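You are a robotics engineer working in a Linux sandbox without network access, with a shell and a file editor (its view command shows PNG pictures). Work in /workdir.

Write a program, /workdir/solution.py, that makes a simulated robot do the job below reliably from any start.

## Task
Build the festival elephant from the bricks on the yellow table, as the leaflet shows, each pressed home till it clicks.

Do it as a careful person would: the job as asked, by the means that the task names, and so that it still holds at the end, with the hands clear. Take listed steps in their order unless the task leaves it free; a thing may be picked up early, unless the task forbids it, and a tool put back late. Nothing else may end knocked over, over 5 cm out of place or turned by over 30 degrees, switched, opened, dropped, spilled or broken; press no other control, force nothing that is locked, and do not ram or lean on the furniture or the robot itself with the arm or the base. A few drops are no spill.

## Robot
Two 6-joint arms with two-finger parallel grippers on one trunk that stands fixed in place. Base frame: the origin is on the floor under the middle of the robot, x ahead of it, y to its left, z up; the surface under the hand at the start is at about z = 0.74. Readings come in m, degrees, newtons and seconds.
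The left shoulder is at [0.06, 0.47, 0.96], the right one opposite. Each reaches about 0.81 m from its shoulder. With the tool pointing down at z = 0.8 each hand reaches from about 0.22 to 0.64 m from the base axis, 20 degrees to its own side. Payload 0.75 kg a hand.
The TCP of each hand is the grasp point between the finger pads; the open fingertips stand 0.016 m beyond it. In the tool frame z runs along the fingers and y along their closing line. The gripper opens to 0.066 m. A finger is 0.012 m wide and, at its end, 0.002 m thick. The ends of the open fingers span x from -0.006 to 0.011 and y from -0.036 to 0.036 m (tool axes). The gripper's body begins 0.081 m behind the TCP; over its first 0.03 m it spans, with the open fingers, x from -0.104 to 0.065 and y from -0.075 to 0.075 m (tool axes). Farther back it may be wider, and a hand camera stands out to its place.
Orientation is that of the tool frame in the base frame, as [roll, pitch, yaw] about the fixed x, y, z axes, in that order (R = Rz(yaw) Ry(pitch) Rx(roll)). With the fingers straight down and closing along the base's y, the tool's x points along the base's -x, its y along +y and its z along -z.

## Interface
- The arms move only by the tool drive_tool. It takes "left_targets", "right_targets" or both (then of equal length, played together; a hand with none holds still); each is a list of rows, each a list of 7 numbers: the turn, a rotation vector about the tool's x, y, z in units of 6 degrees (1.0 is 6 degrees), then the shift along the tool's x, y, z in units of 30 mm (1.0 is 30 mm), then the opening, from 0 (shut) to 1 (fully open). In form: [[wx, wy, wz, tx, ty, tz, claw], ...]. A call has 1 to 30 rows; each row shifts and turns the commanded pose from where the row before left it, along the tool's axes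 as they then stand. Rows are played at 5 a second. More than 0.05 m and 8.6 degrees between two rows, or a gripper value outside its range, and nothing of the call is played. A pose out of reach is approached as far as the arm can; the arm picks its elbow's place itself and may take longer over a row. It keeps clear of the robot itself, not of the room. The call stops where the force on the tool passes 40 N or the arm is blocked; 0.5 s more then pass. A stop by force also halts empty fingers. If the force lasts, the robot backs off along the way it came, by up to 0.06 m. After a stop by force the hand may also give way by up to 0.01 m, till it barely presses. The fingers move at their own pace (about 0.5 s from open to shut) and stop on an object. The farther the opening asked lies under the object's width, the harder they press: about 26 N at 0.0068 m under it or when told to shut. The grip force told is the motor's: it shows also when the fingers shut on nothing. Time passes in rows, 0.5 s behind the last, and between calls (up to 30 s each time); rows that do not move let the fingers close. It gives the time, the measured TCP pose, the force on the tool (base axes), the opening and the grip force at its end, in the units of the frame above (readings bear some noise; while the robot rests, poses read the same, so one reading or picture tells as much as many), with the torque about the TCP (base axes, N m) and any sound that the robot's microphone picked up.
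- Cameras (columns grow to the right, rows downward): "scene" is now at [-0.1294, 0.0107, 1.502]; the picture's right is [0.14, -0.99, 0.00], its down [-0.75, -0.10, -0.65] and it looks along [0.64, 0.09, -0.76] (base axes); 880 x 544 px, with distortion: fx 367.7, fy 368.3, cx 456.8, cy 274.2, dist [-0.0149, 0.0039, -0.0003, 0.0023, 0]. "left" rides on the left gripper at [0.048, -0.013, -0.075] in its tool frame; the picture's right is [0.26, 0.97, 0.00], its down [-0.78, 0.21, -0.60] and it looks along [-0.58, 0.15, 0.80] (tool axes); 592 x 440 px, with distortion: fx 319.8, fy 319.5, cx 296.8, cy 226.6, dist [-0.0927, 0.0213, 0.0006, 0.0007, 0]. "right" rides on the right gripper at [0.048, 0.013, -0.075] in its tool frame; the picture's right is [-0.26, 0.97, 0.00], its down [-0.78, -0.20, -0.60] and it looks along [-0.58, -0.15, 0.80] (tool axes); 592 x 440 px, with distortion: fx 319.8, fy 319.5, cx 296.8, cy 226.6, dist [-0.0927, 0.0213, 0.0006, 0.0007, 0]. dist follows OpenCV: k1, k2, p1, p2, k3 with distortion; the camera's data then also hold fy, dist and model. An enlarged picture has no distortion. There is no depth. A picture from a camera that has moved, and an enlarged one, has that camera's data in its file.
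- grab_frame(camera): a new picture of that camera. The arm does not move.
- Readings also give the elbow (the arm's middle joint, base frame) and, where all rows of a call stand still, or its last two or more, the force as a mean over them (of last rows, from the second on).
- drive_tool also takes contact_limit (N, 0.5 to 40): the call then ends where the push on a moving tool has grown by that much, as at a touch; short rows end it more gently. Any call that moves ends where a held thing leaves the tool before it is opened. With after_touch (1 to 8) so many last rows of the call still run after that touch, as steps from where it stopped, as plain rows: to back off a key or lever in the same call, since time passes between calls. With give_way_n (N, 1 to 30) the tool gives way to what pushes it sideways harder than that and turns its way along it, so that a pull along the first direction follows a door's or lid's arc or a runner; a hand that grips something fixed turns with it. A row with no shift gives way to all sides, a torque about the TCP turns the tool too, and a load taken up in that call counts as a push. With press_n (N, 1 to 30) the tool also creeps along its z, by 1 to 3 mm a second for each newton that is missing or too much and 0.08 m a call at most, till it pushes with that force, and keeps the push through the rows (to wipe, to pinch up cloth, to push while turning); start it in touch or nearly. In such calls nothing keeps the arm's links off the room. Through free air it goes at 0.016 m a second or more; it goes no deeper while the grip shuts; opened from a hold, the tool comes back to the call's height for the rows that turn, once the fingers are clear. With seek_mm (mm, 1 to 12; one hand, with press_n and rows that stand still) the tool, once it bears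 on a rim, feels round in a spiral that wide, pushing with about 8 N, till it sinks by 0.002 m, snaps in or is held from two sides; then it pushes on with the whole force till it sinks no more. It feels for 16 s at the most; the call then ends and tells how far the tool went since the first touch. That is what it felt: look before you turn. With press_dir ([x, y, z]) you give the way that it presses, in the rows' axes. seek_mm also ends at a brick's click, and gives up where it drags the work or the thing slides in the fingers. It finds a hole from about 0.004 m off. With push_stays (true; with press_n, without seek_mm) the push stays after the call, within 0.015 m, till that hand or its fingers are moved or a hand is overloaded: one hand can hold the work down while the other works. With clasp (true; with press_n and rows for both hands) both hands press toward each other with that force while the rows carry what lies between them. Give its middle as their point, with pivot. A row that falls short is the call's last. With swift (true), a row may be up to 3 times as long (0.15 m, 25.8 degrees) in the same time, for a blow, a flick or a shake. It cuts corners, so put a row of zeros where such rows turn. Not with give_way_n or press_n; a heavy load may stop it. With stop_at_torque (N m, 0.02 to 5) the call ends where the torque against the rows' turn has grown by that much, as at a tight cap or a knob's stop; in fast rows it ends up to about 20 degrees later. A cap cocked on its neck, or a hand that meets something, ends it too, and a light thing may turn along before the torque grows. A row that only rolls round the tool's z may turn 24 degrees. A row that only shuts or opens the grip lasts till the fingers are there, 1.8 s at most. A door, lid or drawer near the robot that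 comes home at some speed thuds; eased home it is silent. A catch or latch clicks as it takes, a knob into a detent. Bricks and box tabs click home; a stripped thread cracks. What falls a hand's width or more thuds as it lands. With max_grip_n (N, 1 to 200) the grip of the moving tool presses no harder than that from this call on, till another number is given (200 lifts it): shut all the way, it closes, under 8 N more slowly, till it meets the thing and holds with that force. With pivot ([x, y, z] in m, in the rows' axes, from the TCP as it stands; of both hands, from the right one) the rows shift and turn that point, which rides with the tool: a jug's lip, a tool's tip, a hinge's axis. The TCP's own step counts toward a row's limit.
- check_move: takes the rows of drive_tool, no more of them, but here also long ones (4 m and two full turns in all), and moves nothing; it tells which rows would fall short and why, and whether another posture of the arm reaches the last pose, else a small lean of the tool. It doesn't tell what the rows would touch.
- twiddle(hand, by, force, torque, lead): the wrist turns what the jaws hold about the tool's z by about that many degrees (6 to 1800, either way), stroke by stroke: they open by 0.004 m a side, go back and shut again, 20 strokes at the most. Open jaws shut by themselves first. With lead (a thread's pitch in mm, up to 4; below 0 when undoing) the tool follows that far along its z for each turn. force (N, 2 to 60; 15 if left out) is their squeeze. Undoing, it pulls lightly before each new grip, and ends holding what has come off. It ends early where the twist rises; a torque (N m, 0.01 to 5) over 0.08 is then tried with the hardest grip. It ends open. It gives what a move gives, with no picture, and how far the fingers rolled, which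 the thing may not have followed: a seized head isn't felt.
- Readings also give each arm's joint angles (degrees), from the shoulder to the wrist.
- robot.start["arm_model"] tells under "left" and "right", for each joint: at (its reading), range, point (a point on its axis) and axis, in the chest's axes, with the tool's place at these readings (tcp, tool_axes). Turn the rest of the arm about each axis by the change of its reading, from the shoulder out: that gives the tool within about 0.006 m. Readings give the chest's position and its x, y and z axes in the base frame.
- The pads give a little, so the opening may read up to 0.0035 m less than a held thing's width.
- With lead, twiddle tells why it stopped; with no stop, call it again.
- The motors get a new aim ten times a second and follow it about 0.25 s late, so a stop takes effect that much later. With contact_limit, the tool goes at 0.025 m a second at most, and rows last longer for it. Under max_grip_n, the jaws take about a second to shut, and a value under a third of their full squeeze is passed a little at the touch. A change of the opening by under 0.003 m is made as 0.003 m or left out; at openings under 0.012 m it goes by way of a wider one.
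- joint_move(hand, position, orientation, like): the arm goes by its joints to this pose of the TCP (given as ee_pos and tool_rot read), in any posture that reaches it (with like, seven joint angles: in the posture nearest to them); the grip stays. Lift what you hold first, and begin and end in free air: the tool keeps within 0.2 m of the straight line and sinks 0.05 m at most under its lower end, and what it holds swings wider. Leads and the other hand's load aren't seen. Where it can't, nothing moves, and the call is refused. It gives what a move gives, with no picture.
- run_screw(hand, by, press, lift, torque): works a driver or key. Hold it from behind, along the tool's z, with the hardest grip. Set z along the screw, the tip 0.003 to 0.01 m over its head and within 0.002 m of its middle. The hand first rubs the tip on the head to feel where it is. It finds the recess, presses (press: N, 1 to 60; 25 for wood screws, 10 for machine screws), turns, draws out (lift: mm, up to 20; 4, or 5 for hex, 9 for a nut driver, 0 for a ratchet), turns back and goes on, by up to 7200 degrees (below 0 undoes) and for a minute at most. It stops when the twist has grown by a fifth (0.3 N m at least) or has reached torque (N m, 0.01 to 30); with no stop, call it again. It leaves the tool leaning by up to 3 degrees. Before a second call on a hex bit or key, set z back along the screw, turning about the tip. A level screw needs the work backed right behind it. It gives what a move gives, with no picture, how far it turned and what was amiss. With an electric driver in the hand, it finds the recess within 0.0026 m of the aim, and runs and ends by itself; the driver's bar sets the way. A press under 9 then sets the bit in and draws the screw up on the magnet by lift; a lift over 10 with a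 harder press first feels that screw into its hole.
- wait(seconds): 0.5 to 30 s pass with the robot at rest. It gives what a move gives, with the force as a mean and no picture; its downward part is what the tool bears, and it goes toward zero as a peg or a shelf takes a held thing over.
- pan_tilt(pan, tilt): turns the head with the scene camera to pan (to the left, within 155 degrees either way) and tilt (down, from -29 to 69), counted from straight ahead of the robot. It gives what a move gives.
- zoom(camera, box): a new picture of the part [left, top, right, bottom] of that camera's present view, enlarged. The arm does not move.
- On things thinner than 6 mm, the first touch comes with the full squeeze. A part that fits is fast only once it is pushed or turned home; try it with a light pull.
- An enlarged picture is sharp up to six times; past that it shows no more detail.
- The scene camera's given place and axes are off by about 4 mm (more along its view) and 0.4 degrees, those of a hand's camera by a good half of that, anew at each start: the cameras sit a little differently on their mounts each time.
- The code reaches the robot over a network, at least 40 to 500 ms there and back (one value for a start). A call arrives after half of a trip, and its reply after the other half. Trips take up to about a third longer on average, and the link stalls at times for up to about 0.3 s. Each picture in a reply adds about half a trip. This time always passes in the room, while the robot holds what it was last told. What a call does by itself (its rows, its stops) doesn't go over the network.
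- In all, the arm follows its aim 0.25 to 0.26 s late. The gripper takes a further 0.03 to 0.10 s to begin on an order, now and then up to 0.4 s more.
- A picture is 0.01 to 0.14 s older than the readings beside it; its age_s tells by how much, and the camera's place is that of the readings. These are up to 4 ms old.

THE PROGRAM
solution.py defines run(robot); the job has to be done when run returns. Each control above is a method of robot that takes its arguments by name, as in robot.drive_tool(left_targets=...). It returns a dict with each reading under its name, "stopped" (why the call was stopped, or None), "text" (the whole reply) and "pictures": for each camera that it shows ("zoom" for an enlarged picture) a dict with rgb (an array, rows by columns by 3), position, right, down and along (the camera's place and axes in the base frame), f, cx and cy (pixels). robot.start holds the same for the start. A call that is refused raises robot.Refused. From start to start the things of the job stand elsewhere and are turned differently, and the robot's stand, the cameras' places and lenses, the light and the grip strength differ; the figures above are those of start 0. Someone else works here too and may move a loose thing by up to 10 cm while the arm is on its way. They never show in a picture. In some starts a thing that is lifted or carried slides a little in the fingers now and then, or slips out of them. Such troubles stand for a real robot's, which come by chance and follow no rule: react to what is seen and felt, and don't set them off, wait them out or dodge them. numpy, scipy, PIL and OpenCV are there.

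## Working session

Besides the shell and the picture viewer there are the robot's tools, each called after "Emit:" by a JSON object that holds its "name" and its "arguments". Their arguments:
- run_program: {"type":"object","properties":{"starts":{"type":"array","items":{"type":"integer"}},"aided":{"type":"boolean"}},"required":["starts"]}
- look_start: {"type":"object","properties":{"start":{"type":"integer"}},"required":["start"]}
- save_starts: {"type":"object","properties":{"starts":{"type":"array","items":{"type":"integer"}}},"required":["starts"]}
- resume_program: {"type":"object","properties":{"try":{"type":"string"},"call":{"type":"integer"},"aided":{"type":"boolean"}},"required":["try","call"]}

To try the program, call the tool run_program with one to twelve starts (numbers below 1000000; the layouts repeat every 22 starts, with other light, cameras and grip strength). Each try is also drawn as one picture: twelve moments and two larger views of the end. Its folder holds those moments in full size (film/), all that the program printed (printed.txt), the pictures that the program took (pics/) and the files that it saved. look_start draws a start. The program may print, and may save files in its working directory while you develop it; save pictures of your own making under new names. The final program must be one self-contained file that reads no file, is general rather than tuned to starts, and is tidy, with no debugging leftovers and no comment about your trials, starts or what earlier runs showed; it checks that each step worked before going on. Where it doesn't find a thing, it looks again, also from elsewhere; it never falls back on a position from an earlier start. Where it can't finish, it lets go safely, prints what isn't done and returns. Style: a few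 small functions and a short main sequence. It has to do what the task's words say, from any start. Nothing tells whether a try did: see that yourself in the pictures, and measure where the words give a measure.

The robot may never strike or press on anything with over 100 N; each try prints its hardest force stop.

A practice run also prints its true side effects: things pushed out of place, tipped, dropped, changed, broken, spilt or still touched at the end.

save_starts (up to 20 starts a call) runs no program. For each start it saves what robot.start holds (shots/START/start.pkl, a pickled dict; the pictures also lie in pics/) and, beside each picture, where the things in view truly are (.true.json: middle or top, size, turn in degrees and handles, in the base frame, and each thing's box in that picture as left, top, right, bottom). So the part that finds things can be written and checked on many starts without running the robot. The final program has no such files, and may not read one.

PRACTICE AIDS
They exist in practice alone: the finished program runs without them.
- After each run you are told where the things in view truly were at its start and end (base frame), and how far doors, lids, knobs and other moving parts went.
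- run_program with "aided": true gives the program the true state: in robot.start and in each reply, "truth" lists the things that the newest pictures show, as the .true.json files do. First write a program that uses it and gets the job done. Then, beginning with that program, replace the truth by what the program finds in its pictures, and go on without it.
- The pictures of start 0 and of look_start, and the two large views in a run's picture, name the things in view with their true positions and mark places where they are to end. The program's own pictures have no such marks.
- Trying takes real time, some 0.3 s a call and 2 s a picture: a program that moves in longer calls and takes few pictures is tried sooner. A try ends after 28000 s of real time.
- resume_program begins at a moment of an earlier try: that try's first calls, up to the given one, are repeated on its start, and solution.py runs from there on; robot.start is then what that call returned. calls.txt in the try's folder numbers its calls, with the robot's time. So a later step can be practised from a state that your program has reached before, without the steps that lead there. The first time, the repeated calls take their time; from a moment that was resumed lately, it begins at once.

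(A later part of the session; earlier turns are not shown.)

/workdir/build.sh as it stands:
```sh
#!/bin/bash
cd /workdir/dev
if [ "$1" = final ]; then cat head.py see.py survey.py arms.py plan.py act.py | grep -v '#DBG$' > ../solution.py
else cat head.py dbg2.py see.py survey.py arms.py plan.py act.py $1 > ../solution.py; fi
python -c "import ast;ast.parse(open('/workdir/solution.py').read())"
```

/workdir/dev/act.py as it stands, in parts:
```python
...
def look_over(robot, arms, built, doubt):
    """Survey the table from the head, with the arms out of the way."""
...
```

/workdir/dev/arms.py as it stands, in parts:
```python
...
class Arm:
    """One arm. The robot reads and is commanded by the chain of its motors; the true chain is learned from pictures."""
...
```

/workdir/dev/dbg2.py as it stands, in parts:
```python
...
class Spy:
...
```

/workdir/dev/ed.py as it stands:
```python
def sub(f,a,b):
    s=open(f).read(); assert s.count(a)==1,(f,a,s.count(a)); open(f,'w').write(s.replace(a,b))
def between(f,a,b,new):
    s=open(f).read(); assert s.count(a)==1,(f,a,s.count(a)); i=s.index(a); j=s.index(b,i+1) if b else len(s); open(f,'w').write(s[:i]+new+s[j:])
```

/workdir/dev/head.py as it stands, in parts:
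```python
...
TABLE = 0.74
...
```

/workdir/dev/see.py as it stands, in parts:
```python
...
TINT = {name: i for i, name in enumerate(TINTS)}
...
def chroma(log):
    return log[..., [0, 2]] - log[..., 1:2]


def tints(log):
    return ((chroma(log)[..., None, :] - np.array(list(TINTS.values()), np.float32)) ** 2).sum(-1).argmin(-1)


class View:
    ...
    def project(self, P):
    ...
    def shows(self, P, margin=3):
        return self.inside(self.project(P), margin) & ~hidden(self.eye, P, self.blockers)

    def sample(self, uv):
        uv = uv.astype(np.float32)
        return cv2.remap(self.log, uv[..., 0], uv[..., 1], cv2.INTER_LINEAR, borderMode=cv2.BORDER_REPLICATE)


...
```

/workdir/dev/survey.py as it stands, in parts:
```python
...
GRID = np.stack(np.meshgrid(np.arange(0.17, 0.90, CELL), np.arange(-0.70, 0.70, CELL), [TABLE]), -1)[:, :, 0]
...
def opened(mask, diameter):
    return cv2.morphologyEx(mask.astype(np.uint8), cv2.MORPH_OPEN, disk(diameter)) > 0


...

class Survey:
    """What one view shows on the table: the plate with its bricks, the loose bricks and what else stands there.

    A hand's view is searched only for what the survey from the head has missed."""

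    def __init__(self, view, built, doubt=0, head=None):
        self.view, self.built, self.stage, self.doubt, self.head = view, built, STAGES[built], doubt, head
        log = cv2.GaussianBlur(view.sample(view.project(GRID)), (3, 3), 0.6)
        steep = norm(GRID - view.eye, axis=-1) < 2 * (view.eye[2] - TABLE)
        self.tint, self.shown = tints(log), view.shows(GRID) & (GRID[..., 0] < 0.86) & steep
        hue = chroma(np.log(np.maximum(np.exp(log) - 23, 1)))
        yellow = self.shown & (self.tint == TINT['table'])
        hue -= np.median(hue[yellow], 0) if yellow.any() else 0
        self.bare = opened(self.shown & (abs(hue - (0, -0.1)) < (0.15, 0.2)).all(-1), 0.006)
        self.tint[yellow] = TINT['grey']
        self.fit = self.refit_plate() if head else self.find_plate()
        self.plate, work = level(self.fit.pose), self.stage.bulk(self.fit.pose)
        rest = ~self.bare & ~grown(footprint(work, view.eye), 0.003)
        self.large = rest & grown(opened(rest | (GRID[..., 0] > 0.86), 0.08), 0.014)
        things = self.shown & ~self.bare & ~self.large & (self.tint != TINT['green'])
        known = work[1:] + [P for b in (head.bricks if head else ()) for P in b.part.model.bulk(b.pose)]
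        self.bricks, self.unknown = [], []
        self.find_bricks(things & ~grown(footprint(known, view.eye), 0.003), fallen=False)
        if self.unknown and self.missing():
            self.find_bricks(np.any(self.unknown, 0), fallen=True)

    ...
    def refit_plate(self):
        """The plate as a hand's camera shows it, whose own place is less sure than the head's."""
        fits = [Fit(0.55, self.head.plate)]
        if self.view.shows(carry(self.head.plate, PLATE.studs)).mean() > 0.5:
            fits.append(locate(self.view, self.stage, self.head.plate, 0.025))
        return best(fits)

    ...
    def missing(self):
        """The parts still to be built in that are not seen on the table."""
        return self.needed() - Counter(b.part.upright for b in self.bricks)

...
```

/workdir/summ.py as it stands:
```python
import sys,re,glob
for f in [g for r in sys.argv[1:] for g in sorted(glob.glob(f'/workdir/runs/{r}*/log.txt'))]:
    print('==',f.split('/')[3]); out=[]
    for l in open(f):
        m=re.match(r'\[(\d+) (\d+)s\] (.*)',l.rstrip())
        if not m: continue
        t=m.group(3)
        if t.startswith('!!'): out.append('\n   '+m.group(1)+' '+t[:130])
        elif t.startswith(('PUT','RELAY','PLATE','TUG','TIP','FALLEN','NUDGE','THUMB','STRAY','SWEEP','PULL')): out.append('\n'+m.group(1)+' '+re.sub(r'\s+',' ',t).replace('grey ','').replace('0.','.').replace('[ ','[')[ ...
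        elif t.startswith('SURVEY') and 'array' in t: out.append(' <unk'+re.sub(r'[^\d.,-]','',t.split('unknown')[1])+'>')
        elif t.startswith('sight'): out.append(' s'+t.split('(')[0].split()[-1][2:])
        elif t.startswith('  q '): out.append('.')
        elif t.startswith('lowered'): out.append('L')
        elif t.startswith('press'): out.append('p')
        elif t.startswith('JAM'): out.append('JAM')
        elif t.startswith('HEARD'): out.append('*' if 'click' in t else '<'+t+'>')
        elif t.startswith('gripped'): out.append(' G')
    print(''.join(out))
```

View /workdir/pics/m1.png

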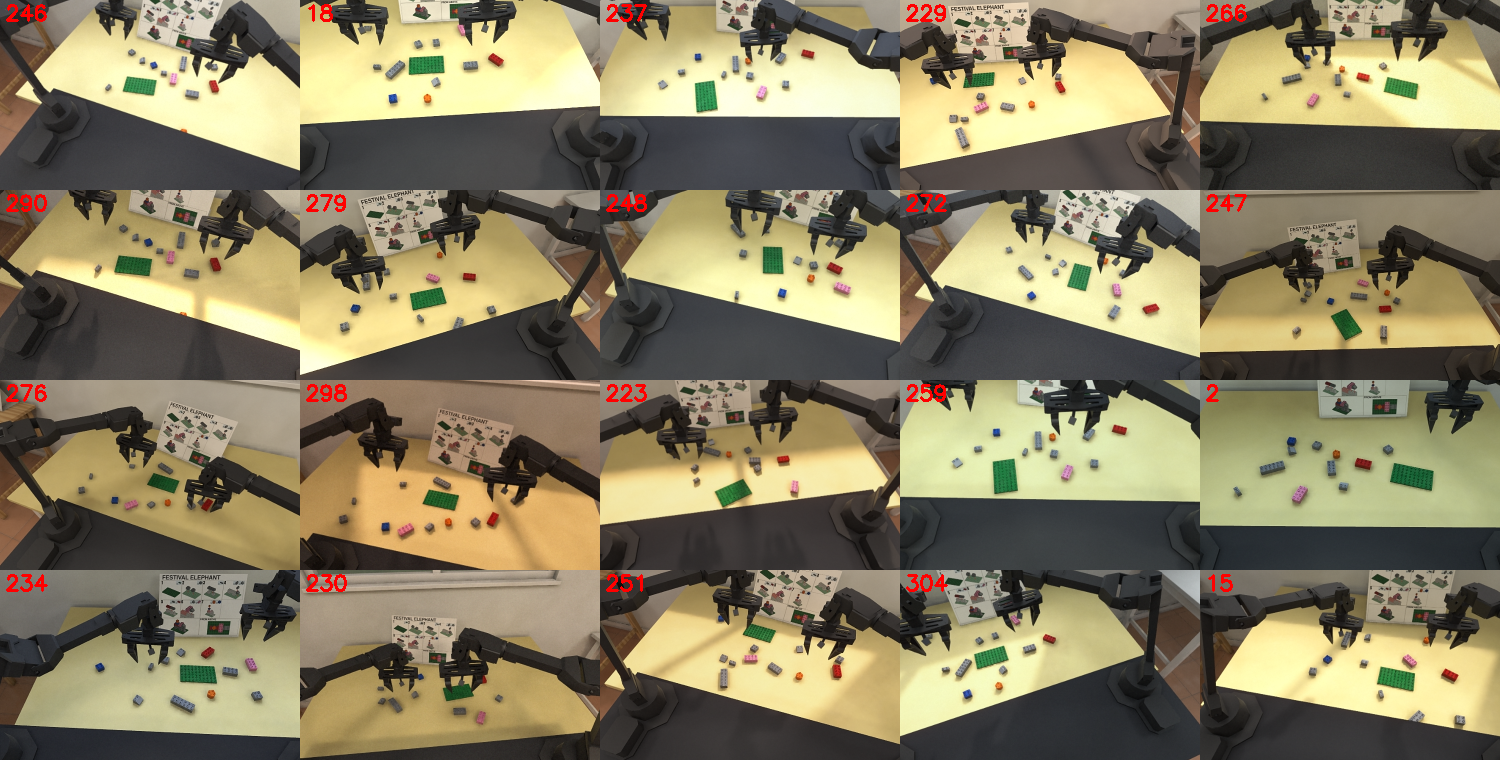

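```bash
cd /workdir/dev && cat > e64.py <<'EOF'
from ed import *
between('survey.py','''        log = cv2.GaussianBlur(view.sample(view.project(GRID)), (3, 3), 0.6)
        steep''','''        self.fit = self.refit_plate()''','''        steep = norm(GRID - view.eye, axis=-1) < 2 * (view.eye[2] - TABLE)
        self.shown = view.shows(GRID) & (GRID[..., 0] < 0.86) & steep
        self.tint, self.bare = colours(view, self.shown)
''')
sub('survey.py','''class Survey:
''','''def colours(view, shown):
    """The tint of each cell of the table, and whether it is bare. Where the sun burns it out, its hue tells little."""
    uv = view.project(GRID).astype(np.float32)
    log = cv2.GaussianBlur(view.sample(uv), (3, 3), 0.6)
    r, g, b = cv2.split(cv2.blur(cv2.remap(view.rgb, uv, None, cv2.INTER_LINEAR).astype(np.float32), (3, 3)))
    burnt = (np.maximum(r, g) > 248) & (np.minimum(r, g) > 215) & (b < g - 5)
    tint, hue = tints(log), chroma(np.log(np.maximum(np.exp(log) - 23, 1)))
    yellow = tint == TINT['table']
    if (plain := shown & yellow & ~burnt).any():
        hue -= np.median(hue[plain], 0)
    tint[yellow] = TINT['grey']
    return tint, opened(shown & (burnt | (abs(hue - (0, -0.1)) < (0.15, 0.2)).all(-1)), 0.006)


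class Survey:
''')
EOF
python e64.py; cat > r11.py <<'EOF'

def run(robot):
    robot = Spy(robot)
    arms = [Arm(robot, hand) for hand in ('left', 'right')]
    robot.pan_tilt(pan=0, tilt=52)
    table = look_over(robot, arms, 0, 0)
    print([p.name for p in table.missing()], len(table.unknown))
EOF
cd ..; ./build.sh r11.py
```

```text
(no output)
```

Emit:
{"name": "run_program", "arguments": {"starts": [237,290,247,298,223,251,304]}}

```text
start 237: the program ran to its end; ended at 5 s after 12 calls; force stops 0; side effects: none; picture: runs/045_start237/film.png
truly, at the start (base frame, m): green base plate middle [0.329, 0.199, 0.745], turned 11.0 degrees; grey two-by-two brick middle [0.442, -0.008, 0.752], turned 77.0 degrees; grey two-by-two brick middle [0.392, -0.181, 0.752], turned -5.0 degrees; grey two-by-six brick middle [0.519, 0.066, 0.752], turned 4.0 degrees; grey two-by-two sloped brick middle [0.47, 0.338, 0.752], turned 12.0 degrees; grey one-by-two brick middle [0.45, 0.122, 0.752], turned 162.0 degrees; red two-by-four brick middle [0.592, -0.318, 0.752], turned 70.0 degrees; grey two-by-four brick middle [0.561, -0.17, 0.752], turned -34.0 degrees; pink two-by-four brick middle [0.345, -0.064, 0.752], turned 158.0 degrees; grey two-by-two sloped brick middle [0.387, 0.414, 0.752], turned -135.0 degrees; blue two-by-two brick middle [0.565, 0.266, 0.752], turned 97.0 degrees; orange round brick middle [0.539, 0.001, 0.752], turned -154.0 degrees
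truly, at the end (base frame, m): green base plate middle [0.329, 0.199, 0.745], turned 11.0 degrees; grey two-by-two brick middle [0.442, -0.008, 0.752], turned 77.0 degrees; grey two-by-two brick middle [0.392, -0.181, 0.752], turned -5.0 degrees; grey two-by-six brick middle [0.519, 0.066, 0.752], turned 4.0 degrees; grey two-by-two sloped brick middle [0.47, 0.338, 0.752], turned 12.0 degrees; grey one-by-two brick middle [0.45, 0.122, 0.752], turned 162.0 degrees; red two-by-four brick middle [0.592, -0.318, 0.752], turned 70.0 degrees; grey two-by-four brick middle [0.561, -0.17, 0.752], turned -34.0 degrees; pink two-by-four brick middle [0.345, -0.064, 0.752], turned 158.0 degrees; grey two-by-two sloped brick middle [0.387, 0.414, 0.752], turned -135.0 degrees; blue two-by-two brick middle [0.565, 0.266, 0.752], turned 97.0 degrees; orange round brick middle [0.539, 0.001, 0.752], turned -154.0 degrees
[] 0

start 290: the program ran to its end; ended at 5 s after 12 calls; force stops 0; side effects: none; picture: runs/045_start290/film.png
truly, at the start (base frame, m): green base plate middle [0.39, 0.274, 0.745], turned -79.0 degrees; grey two-by-two brick middle [0.592, 0.406, 0.752], turned -24.0 degrees; grey two-by-two brick middle [0.643, -0.058, 0.752], turned -68.0 degrees; grey two-by-six brick middle [0.609, 0.106, 0.752], turned 8.0 degrees; grey two-by-two sloped brick middle [0.513, 0.185, 0.752], turned 12.0 degrees; grey one-by-two brick middle [0.318, 0.417, 0.752], turned 169.0 degrees; red two-by-four brick middle [0.513, -0.079, 0.752], turned -154.0 degrees; grey two-by-four brick middle [0.427, 0.012, 0.752], turned -82.0 degrees; pink two-by-four brick middle [0.487, 0.125, 0.752], turned 9.0 degrees; grey two-by-two sloped brick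 middle [0.553, 0.326, 0.752], turned 110.0 degrees; blue two-by-two brick middle [0.542, 0.254, 0.752], turned -47.0 degrees; orange round brick middle [0.212, -0.001, 0.752], turned -170.0 degrees
truly, at the end (base frame, m): green base plate middle [0.39, 0.274, 0.745], turned -79.0 degrees; grey two-by-two brick middle [0.592, 0.406, 0.752], turned -24.0 degrees; grey two-by-two brick middle [0.643, -0.058, 0.752], turned -68.0 degrees; grey two-by-six brick middle [0.609, 0.106, 0.752], turned 8.0 degrees; grey two-by-two sloped brick middle [0.513, 0.185, 0.752], turned 12.0 degrees; grey one-by-two brick middle [0.318, 0.417, 0.752], turned 169.0 degrees; red two-by-four brick middle [0.513, -0.079, 0.752], turned -154.0 degrees; grey two-by-four brick middle [0.427, 0.012, 0.752], turned -82.0 degrees; pink two-by-four brick middle [0.487, 0.125, 0.752], turned 9.0 degrees; grey two-by-two sloped brick middle [0.553, 0.326, 0.752], turned 110.0 degrees; blue two-by-two brick middle [0.542, 0.254, 0.752], turned -47.0 degrees; orange round brick middle [0.212, -0.001, 0.752], turned -170.0 degrees
['orange round'] 0

start 247: the program ran to its end; ended at 5 s after 12 calls; force stops 0; side effects: none; picture: runs/045_start247/film.png
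truly, at the start (base frame, m): green base plate middle [0.357, 0.001, 0.745], turned -152.0 degrees; grey two-by-two brick middle [0.631, 0.225, 0.752], turned -145.0 degrees; grey two-by-two brick middle [0.493, -0.287, 0.752], turned 146.0 degrees; grey two-by-six brick middle [0.534, -0.077, 0.752], turned -100.0 degrees; grey two-by-two sloped brick middle [0.323, 0.247, 0.752], turned 49.0 degrees; grey one-by-two brick middle [0.514, 0.239, 0.752], turned 69.0 degrees; red two-by-four brick middle [0.438, -0.212, 0.752], turned 92.0 degrees; grey two-by-four brick middle [0.299, -0.183, 0.752], turned 170.0 degrees; pink two-by-four brick middle [0.64, -0.109, 0.752], turned -117.0 degrees; grey two-by-two sloped brick middle [0.563, 0.22, 0.752], turned -108.0 degrees; blue two-by-two brick middle [0.501, 0.084, 0.752], turned -22.0 degrees; orange round brick middle [0.555, -0.242, 0.752], turned -139.0 degrees
truly, at the end (base frame, m): green base plate middle [0.357, 0.001, 0.745], turned -152.0 degrees; grey two-by-two brick middle [0.631, 0.225, 0.752], turned -145.0 degrees; grey two-by-two brick middle [0.493, -0.287, 0.752], turned 146.0 degrees; grey two-by-six brick middle [0.534, -0.077, 0.752], turned -100.0 degrees; grey two-by-two sloped brick middle [0.323, 0.247, 0.752], turned 49.0 degrees; grey one-by-two brick middle [0.514, 0.239, 0.752], turned 69.0 degrees; red two-by-four brick middle [0.438, -0.212, 0.752], turned 92.0 degrees; grey two-by-four brick middle [0.299, -0.183, 0.752], turned 170.0 degrees; pink two-by-four brick middle [0.64, -0.109, 0.752], turned -117.0 degrees; grey two-by-two sloped brick middle [0.563, 0.22, 0.752], turned -108.0 degrees; blue two-by-two brick middle [0.501, 0.084, 0.752], turned -22.0 degrees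; orange round brick middle [0.555, -0.242, 0.752], turned -139.0 degrees
[] 0

start 298: the program ran to its end; ended at 6 s after 12 calls; force stops 0; side effects: none; picture: runs/045_start298/film.png
truly, at the start (base frame, m): green base plate middle [0.519, 0.189, 0.745], turned -92.0 degrees; grey two-by-two brick middle [0.306, 0.589, 0.752], turned 126.0 degrees; grey two-by-two brick middle [0.417, 0.009, 0.752], turned -124.0 degrees; grey two-by-six brick middle [0.628, 0.211, 0.752], turned -114.0 degrees; grey two-by-two sloped brick middle [0.58, 0.409, 0.752], turned 10.0 degrees; grey one-by-two brick middle [0.413, 0.597, 0.752], turned 22.0 degrees; red two-by-four brick middle [0.451, -0.065, 0.752], turned -19.0 degrees; grey two-by-four brick middle [0.596, -0.175, 0.752], turned 138.0 degrees; pink two-by-four brick middle [0.315, 0.296, 0.752], turned 137.0 degrees; grey two-by-two sloped brick middle [0.353, 0.202, 0.752], turned 61.0 degrees; blue two-by-two brick middle [0.31, 0.386, 0.752], turned 110.0 degrees; orange round brick middle [0.391, 0.126, 0.752], turned -51.0 degrees
truly, at the end (base frame, m): green base plate middle [0.519, 0.189, 0.745], turned -92.0 degrees; grey two-by-two brick middle [0.306, 0.589, 0.752], turned 126.0 degrees; grey two-by-two brick middle [0.417, 0.009, 0.752], turned -124.0 degrees; grey two-by-six brick middle [0.628, 0.211, 0.752], turned -114.0 degrees; grey two-by-two sloped brick middle [0.58, 0.409, 0.752], turned 10.0 degrees; grey one-by-two brick middle [0.413, 0.597, 0.752], turned 22.0 degrees; red two-by-four brick middle [0.451, -0.065, 0.752], turned -19.0 degrees; grey two-by-four brick middle [0.596, -0.175, 0.752], turned 138.0 degrees; pink two-by-four brick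 middle [0.315, 0.296, 0.752], turned 137.0 degrees; grey two-by-two sloped brick middle [0.353, 0.202, 0.752], turned 61.0 degrees; blue two-by-two brick middle [0.31, 0.386, 0.752], turned 110.0 degrees; orange round brick middle [0.391, 0.126, 0.752], turned -51.0 degrees
[] 0

start 223: the program ran to its end; ended at 6 s after 12 calls; force stops 0; side effects: none; picture: runs/045_start223/film.png
truly, at the start (base frame, m): green base plate middle [0.302, 0.004, 0.745], turned -70.0 degrees; grey two-by-two brick middle [0.426, -0.138, 0.752], turned 115.0 degrees; grey two-by-two brick middle [0.564, -0.106, 0.752], turned 23.0 degrees; grey two-by-six brick middle [0.582, 0.099, 0.752], turned 60.0 degrees; grey two-by-two sloped brick middle [0.66, 0.1, 0.752], turned -162.0 degrees; grey one-by-two brick middle [0.396, 0.183, 0.752], turned 121.0 degrees; red two-by-four brick middle [0.469, -0.289, 0.752], turned 91.0 degrees; grey two-by-four brick middle [0.482, -0.132, 0.752], turned 82.0 degrees; pink two-by-four brick middle [0.287, -0.3, 0.752], turned -23.0 degrees; grey two-by-two sloped brick middle [0.485, 0.195, 0.752], turned 53.0 degrees; blue two-by-two brick middle [0.59, 0.306, 0.752], turned 21.0 degrees; orange round brick middle [0.547, 0.004, 0.752], turned 77.0 degrees
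truly, at the end (base frame, m): green base plate middle [0.302, 0.004, 0.745], turned -70.0 degrees; grey two-by-two brick middle [0.426, -0.138, 0.752], turned 115.0 degrees; grey two-by-two brick middle [0.564, -0.106, 0.752], turned 23.0 degrees; grey two-by-six brick middle [0.582, 0.099, 0.752], turned 60.0 degrees; grey two-by-two sloped brick middle [0.66, 0.1, 0.752], turned -162.0 degrees; grey one-by-two brick middle [0.396, 0.183, 0.752], turned 121.0 degrees; red two-by-four brick middle [0.469, -0.289, 0.752], turned 91.0 degrees; grey two-by-four brick middle [0.482, -0.132, 0.752], turned 82.0 degrees; pink two-by-four brick middle [0.287, -0.3, 0.752], turned -23.0 degrees; grey two-by-two sloped brick middle [0.485, 0.195, 0.752], turned 53.0 degrees; blue two-by-two brick middle [0.59, 0.306, 0.752], turned 21.0 degrees; orange round brick middle [0.547, 0.004, 0.752], turned 77.0 degrees
[] 0

start 251: the program ran to its end; ended at 6 s after 12 calls; force stops 0; side effects: none; picture: runs/045_start251/film.png
truly, at the start (base frame, m): green base plate middle [0.647, 0.199, 0.745], turned 84.0 degrees; grey two-by-two brick middle [0.521, 0.191, 0.752], turned 70.0 degrees; grey two-by-two brick middle [0.569, -0.226, 0.752], turned 156.0 degrees; grey two-by-six brick middle [0.305, 0.273, 0.752], turned 20.0 degrees; grey two-by-two sloped brick middle [0.414, 0.318, 0.752], turned 172.0 degrees; grey one-by-two brick middle [0.398, 0.266, 0.752], turned 85.0 degrees; red two-by-four brick middle [0.495, -0.218, 0.752], turned 10.0 degrees; grey two-by-four brick middle [0.426, 0.063, 0.752], turned 65.0 degrees; pink two-by-four brick middle [0.451, 0.189, 0.752], turned -71.0 degrees; grey two-by-two sloped brick middle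 [0.582, -0.03, 0.752], turned -159.0 degrees; blue two-by-two brick middle [0.688, 0.44, 0.752], turned -162.0 degrees; orange round brick middle [0.415, -0.053, 0.752], turned -133.0 degrees
truly, at the end (base frame, m): green base plate middle [0.647, 0.199, 0.745], turned 84.0 degrees; grey two-by-two brick middle [0.521, 0.191, 0.752], turned 70.0 degrees; grey two-by-two brick middle [0.569, -0.226, 0.752], turned 156.0 degrees; grey two-by-six brick middle [0.305, 0.273, 0.752], turned 20.0 degrees; grey two-by-two sloped brick middle [0.414, 0.318, 0.752], turned 172.0 degrees; grey one-by-two brick middle [0.398, 0.266, 0.752], turned 85.0 degrees; red two-by-four brick middle [0.495, -0.218, 0.752], turned 10.0 degrees; grey two-by-four brick middle [0.426, 0.063, 0.752], turned 65.0 degrees; pink two-by-four brick middle [0.451, 0.189, 0.752], turned -71.0 degrees; grey two-by-two sloped brick middle [0.582, -0.03, 0.752], turned -159.0 degrees; blue two-by-two brick middle [0.688, 0.44, 0.752], turned -162.0 degrees; orange round brick middle [0.415, -0.053, 0.752], turned -133.0 degrees
[] 0

start 304: the program ran to its end; ended at 6 s after 12 calls; force stops 0; side effects: none; picture: runs/045_start304/film.png
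truly, at the start (base frame, m): green base plate middle [0.484, 0.053, 0.745], turned -90.0 degrees; grey two-by-two brick middle [0.607, 0.091, 0.752], turned -155.0 degrees; grey two-by-two brick middle [0.612, 0.004, 0.752], turned 6.0 degrees; grey two-by-six brick middle [0.461, 0.192, 0.752], turned -40.0 degrees; grey two-by-two sloped brick middle [0.744, 0.349, 0.752], turned -5.0 degrees; grey one-by-two brick middle [0.482, 0.276, 0.752], turned 84.0 degrees; red two-by-four brick middle [0.486, -0.265, 0.752], turned -138.0 degrees; grey two-by-four brick middle [0.461, -0.145, 0.752], turned 92.0 degrees; pink two-by-four brick middle [0.691, -0.132, 0.752], turned 14.0 degrees; grey two-by-two sloped brick middle [0.381, 0.015, 0.752], turned 110.0 degrees; blue two-by-two brick middle [0.31, 0.194, 0.752], turned -82.0 degrees; orange round brick middle [0.3, 0.052, 0.752], turned 134.0 degrees
truly, at the end (base frame, m): green base plate middle [0.484, 0.053, 0.745], turned -90.0 degrees; grey two-by-two brick middle [0.607, 0.091, 0.752], turned -155.0 degrees; grey two-by-two brick middle [0.612, 0.004, 0.752], turned 6.0 degrees; grey two-by-six brick middle [0.461, 0.192, 0.752], turned -40.0 degrees; grey two-by-two sloped brick middle [0.744, 0.349, 0.752], turned -5.0 degrees; grey one-by-two brick middle [0.482, 0.276, 0.752], turned 84.0 degrees; red two-by-four brick middle [0.486, -0.265, 0.752], turned -138.0 degrees; grey two-by-four brick middle [0.461, -0.145, 0.752], turned 92.0 degrees; pink two-by-four brick middle [0.691, -0.132, 0.752], turned 14.0 degrees; grey two-by-two sloped brick middle [0.381, 0.015, 0.752], turned 110.0 degrees; blue two-by-two brick middle [0.31, 0.194, 0.752], turned -82.0 degrees; orange round brick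 middle [0.3, 0.052, 0.752], turned 134.0 degrees
[] 0
```

```bash
cd /workdir; for n in 88 93 101; do python summ.py 040_start$n | sed 's/<unk[^>]*>//g' | grep -v "SWEEP.*\[\]" | cut -c1-150 | tail -16; echo; done; grep "stray" runs/040_start93/log.txt | tail -22 | awk '{printf "%s %s %s %s; ", $1,$6,$7,$8}'; grep SURVEY runs/040_start93/log.txt | tail -6 | cut -c1-220
```

```text
265 RELAY 2x6 [.631 .359] roll 0 left t-10 [.602 .452]: s84 s85 s82 G s88
293 PUT 2 2x6 left [.605 .452]: s87 s86 s85 G...Lp.p.p.p*p s84
334 PUT 3 slope left [.426 .412]: s77 s8 s8 G....Lp.p.p*p s83
377 PUT 4 1x2 left [.293 .2 ]: s84 s84 s81 G....Lp.pppppppp
   412 !! the grey 1x2 cannot be made out in the fingers s76
429 STRAY 1x2 (-.0 .1 1.1 | 1.3 -1.3 179.6):
429 PUT 4 1x2 left [.296 .201]: s87 s86 s81 G.Lp.pppppppp<HEARD pop>
   459 !! the plate is not where it was seen s74
   505 !! the grey 1x2 is not to be seen s74
   546 !! the grey 1x2 is not to be seen s74
574 SWEEP left [.396 .224] [('tumbled 1x2', array([.333, .19 , .764]))]:
575 RELAY tumbled 1x2 [.333 .19 ] roll 0 left t-20 [.394 .132]: s28
   577 !! the grey 1x2 is not where it was seen s74
610 SWEEP left [.387 .183] [('tumbled 1x2', array([.302, .158, .752]))]:
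611 RELAY tumbled 1x2 [.302 .158] roll 80 left t30 [.366 .09 ]: s64 s59 s39 s38
   622 !! the fingers missed the tumbled grey 1x2

622 PUT 7 pink 2x4 left [.378 .023]: s86 s83 s81 G...Lp.*p s83
659 PUT 8 slope left [.393 .295]: s72 s72 s71 G
   670 !! the grey slope slipped out  s81
   719 !! the grey slope is not to be seen  s81
750 SWEEP left [.464 .165] [('tumbled slope', array([.388, .131, .749]))]:
   751 !! no way is found to take the tumbled grey slope  s8
782 SWEEP left [.442 .123] [('tumbled slope', array([.342, .102, .754]))]:
783 TUG tumbled slope [.342 .102] left t-50 yaw 149 True [-.003 -.07 ]: s39  s81
827 SWEEP left [.452 .164] [('tumbled slope', array([.366, .13 , .762]))]:
828 RELAY tumbled slope [.366 .13 ] roll 0 right t-37 [.394 .052]: s3
   831 !! the grey slope is not where it was seen  s81
852 SWEEP left [.485 .251] [('tumbled slope', array([.379, .191, .747]))]:
   853 !! no way is found to take the tumbled grey slope  s81
884 SWEEP left [.433 .153] [('tumbled slope', array([.392, .124, .759]))]:
885 TUG tumbled slope [.392 .124] left t-25 yaw 80 True [-.031 -.017]: s21
   888 !! the grey slope is not where it was seen 

573 PUT 7 pink 2x4 right [.461 -.411]: s87 s85 s82 G
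   584 !! the pink 2x4 slipped out  s65
601 STRAY pink 2x4 (-1.3 -7.4 4.1 | -.6 -.1 -2.3):
601 PUT 7 pink 2x4 right [.413 -.201]: s84 s83 s85 G......Lp.p....Lp.*p 
659 RELAY slope [.54 .397] roll 0 left t0 [.314 -.012]: s74 s74 s73 G  s81
689 PUT 8 slope right [.312 -.012]: s76 s74 s75 G.......Lp.*p 
736 RELAY blue 2x2 [.413 .185] roll 0 left t0 [.314 -.012]: s83 s85 s84 G  s8
765 PUT 9 blue 2x2 right [.312 -.011]: s83 s84 s84 s83 s83 G......Lp.p.p*p 
818 RELAY orange round [.6 -.183] roll 0 right t-20 [.57 -.252]: s77 s74 s75 s77 s75 G  s8
853 PUT 10 orange round right [.569 -.25 ]: s84 s82 s81 s81 s8 G
   870 !! the orange round slipped out  s7
   925 !! the orange round is not to be seen  s69
   972 !! the orange round is not to be seen  s69
   1019 !! the orange round is not to be seen  s69
   1066 !! the orange round is not to be seen  s7
   1113 !! the orange round is not to be seen 

[484 0.0299 0.52 False; [484 0.0491 0.83 True; [687 0.0683 0.57 True; [731 0.0683 0.57 True; [731 0.0875 0.58 True; [763 0.0683 0.56 True; [763 0.0875 0.57 True; [808 0.0683 0.56 True; [808 0.0875 0.56 True; [848 0.0683 0.57 True; [848 0.0875 0.51 True; [865 0.0683 0.56 True; [865 0.0875 0.51 True; [728 1594s] SURVEY 8 plate q 0.86 [0.384 0.161] 2 [] unknown [array([0.497, 0.216])]
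[760 1768s] SURVEY 8 plate q 0.86 [0.384 0.161] 2 [] unknown [array([0.497, 0.217])]
[805 2048s] SURVEY 8 plate q 0.86 [0.384 0.161] 2 [] unknown [array([0.497, 0.216])]
[845 2210s] SURVEY 8 plate q 0.86 [0.384 0.161] 2 [] unknown [array([0.497, 0.216])]
[862 2322s] SURVEY 8 plate q 0.86 [0.384 0.161] 2 [] unknown [array([0.497, 0.217])]
[902 2502s] SURVEY 8 plate q 0.86 [0.384 0.161] 2 [] unknown [array([0.497, 0.217])]
```

```bash
cd /workdir && cat build.sh && wc -l dev/{head,see,survey,arms,plan,act,dbg2}.py && ls runs | tail -15
```

```text
#!/bin/bash
cd /workdir/dev
if [ "$1" = final ]; then cat head.py see.py survey.py arms.py plan.py act.py | grep -v '#DBG$' > ../solution.py
else cat head.py dbg2.py see.py survey.py arms.py plan.py act.py $1 > ../solution.py; fi
python -c "import ast;ast.parse(open('/workdir/solution.py').read())"
  199 dev/head.py
  225 dev/see.py
  251 dev/survey.py
  228 dev/arms.py
  170 dev/plan.py
  426 dev/act.py
   22 dev/dbg2.py
 1521 total
040_start100
040_start101
040_start105
040_start88
040_start89
040_start90
040_start93
040_start96
045_start223
045_start237
045_start247
045_start251
045_start290
045_start298
045_start304
```

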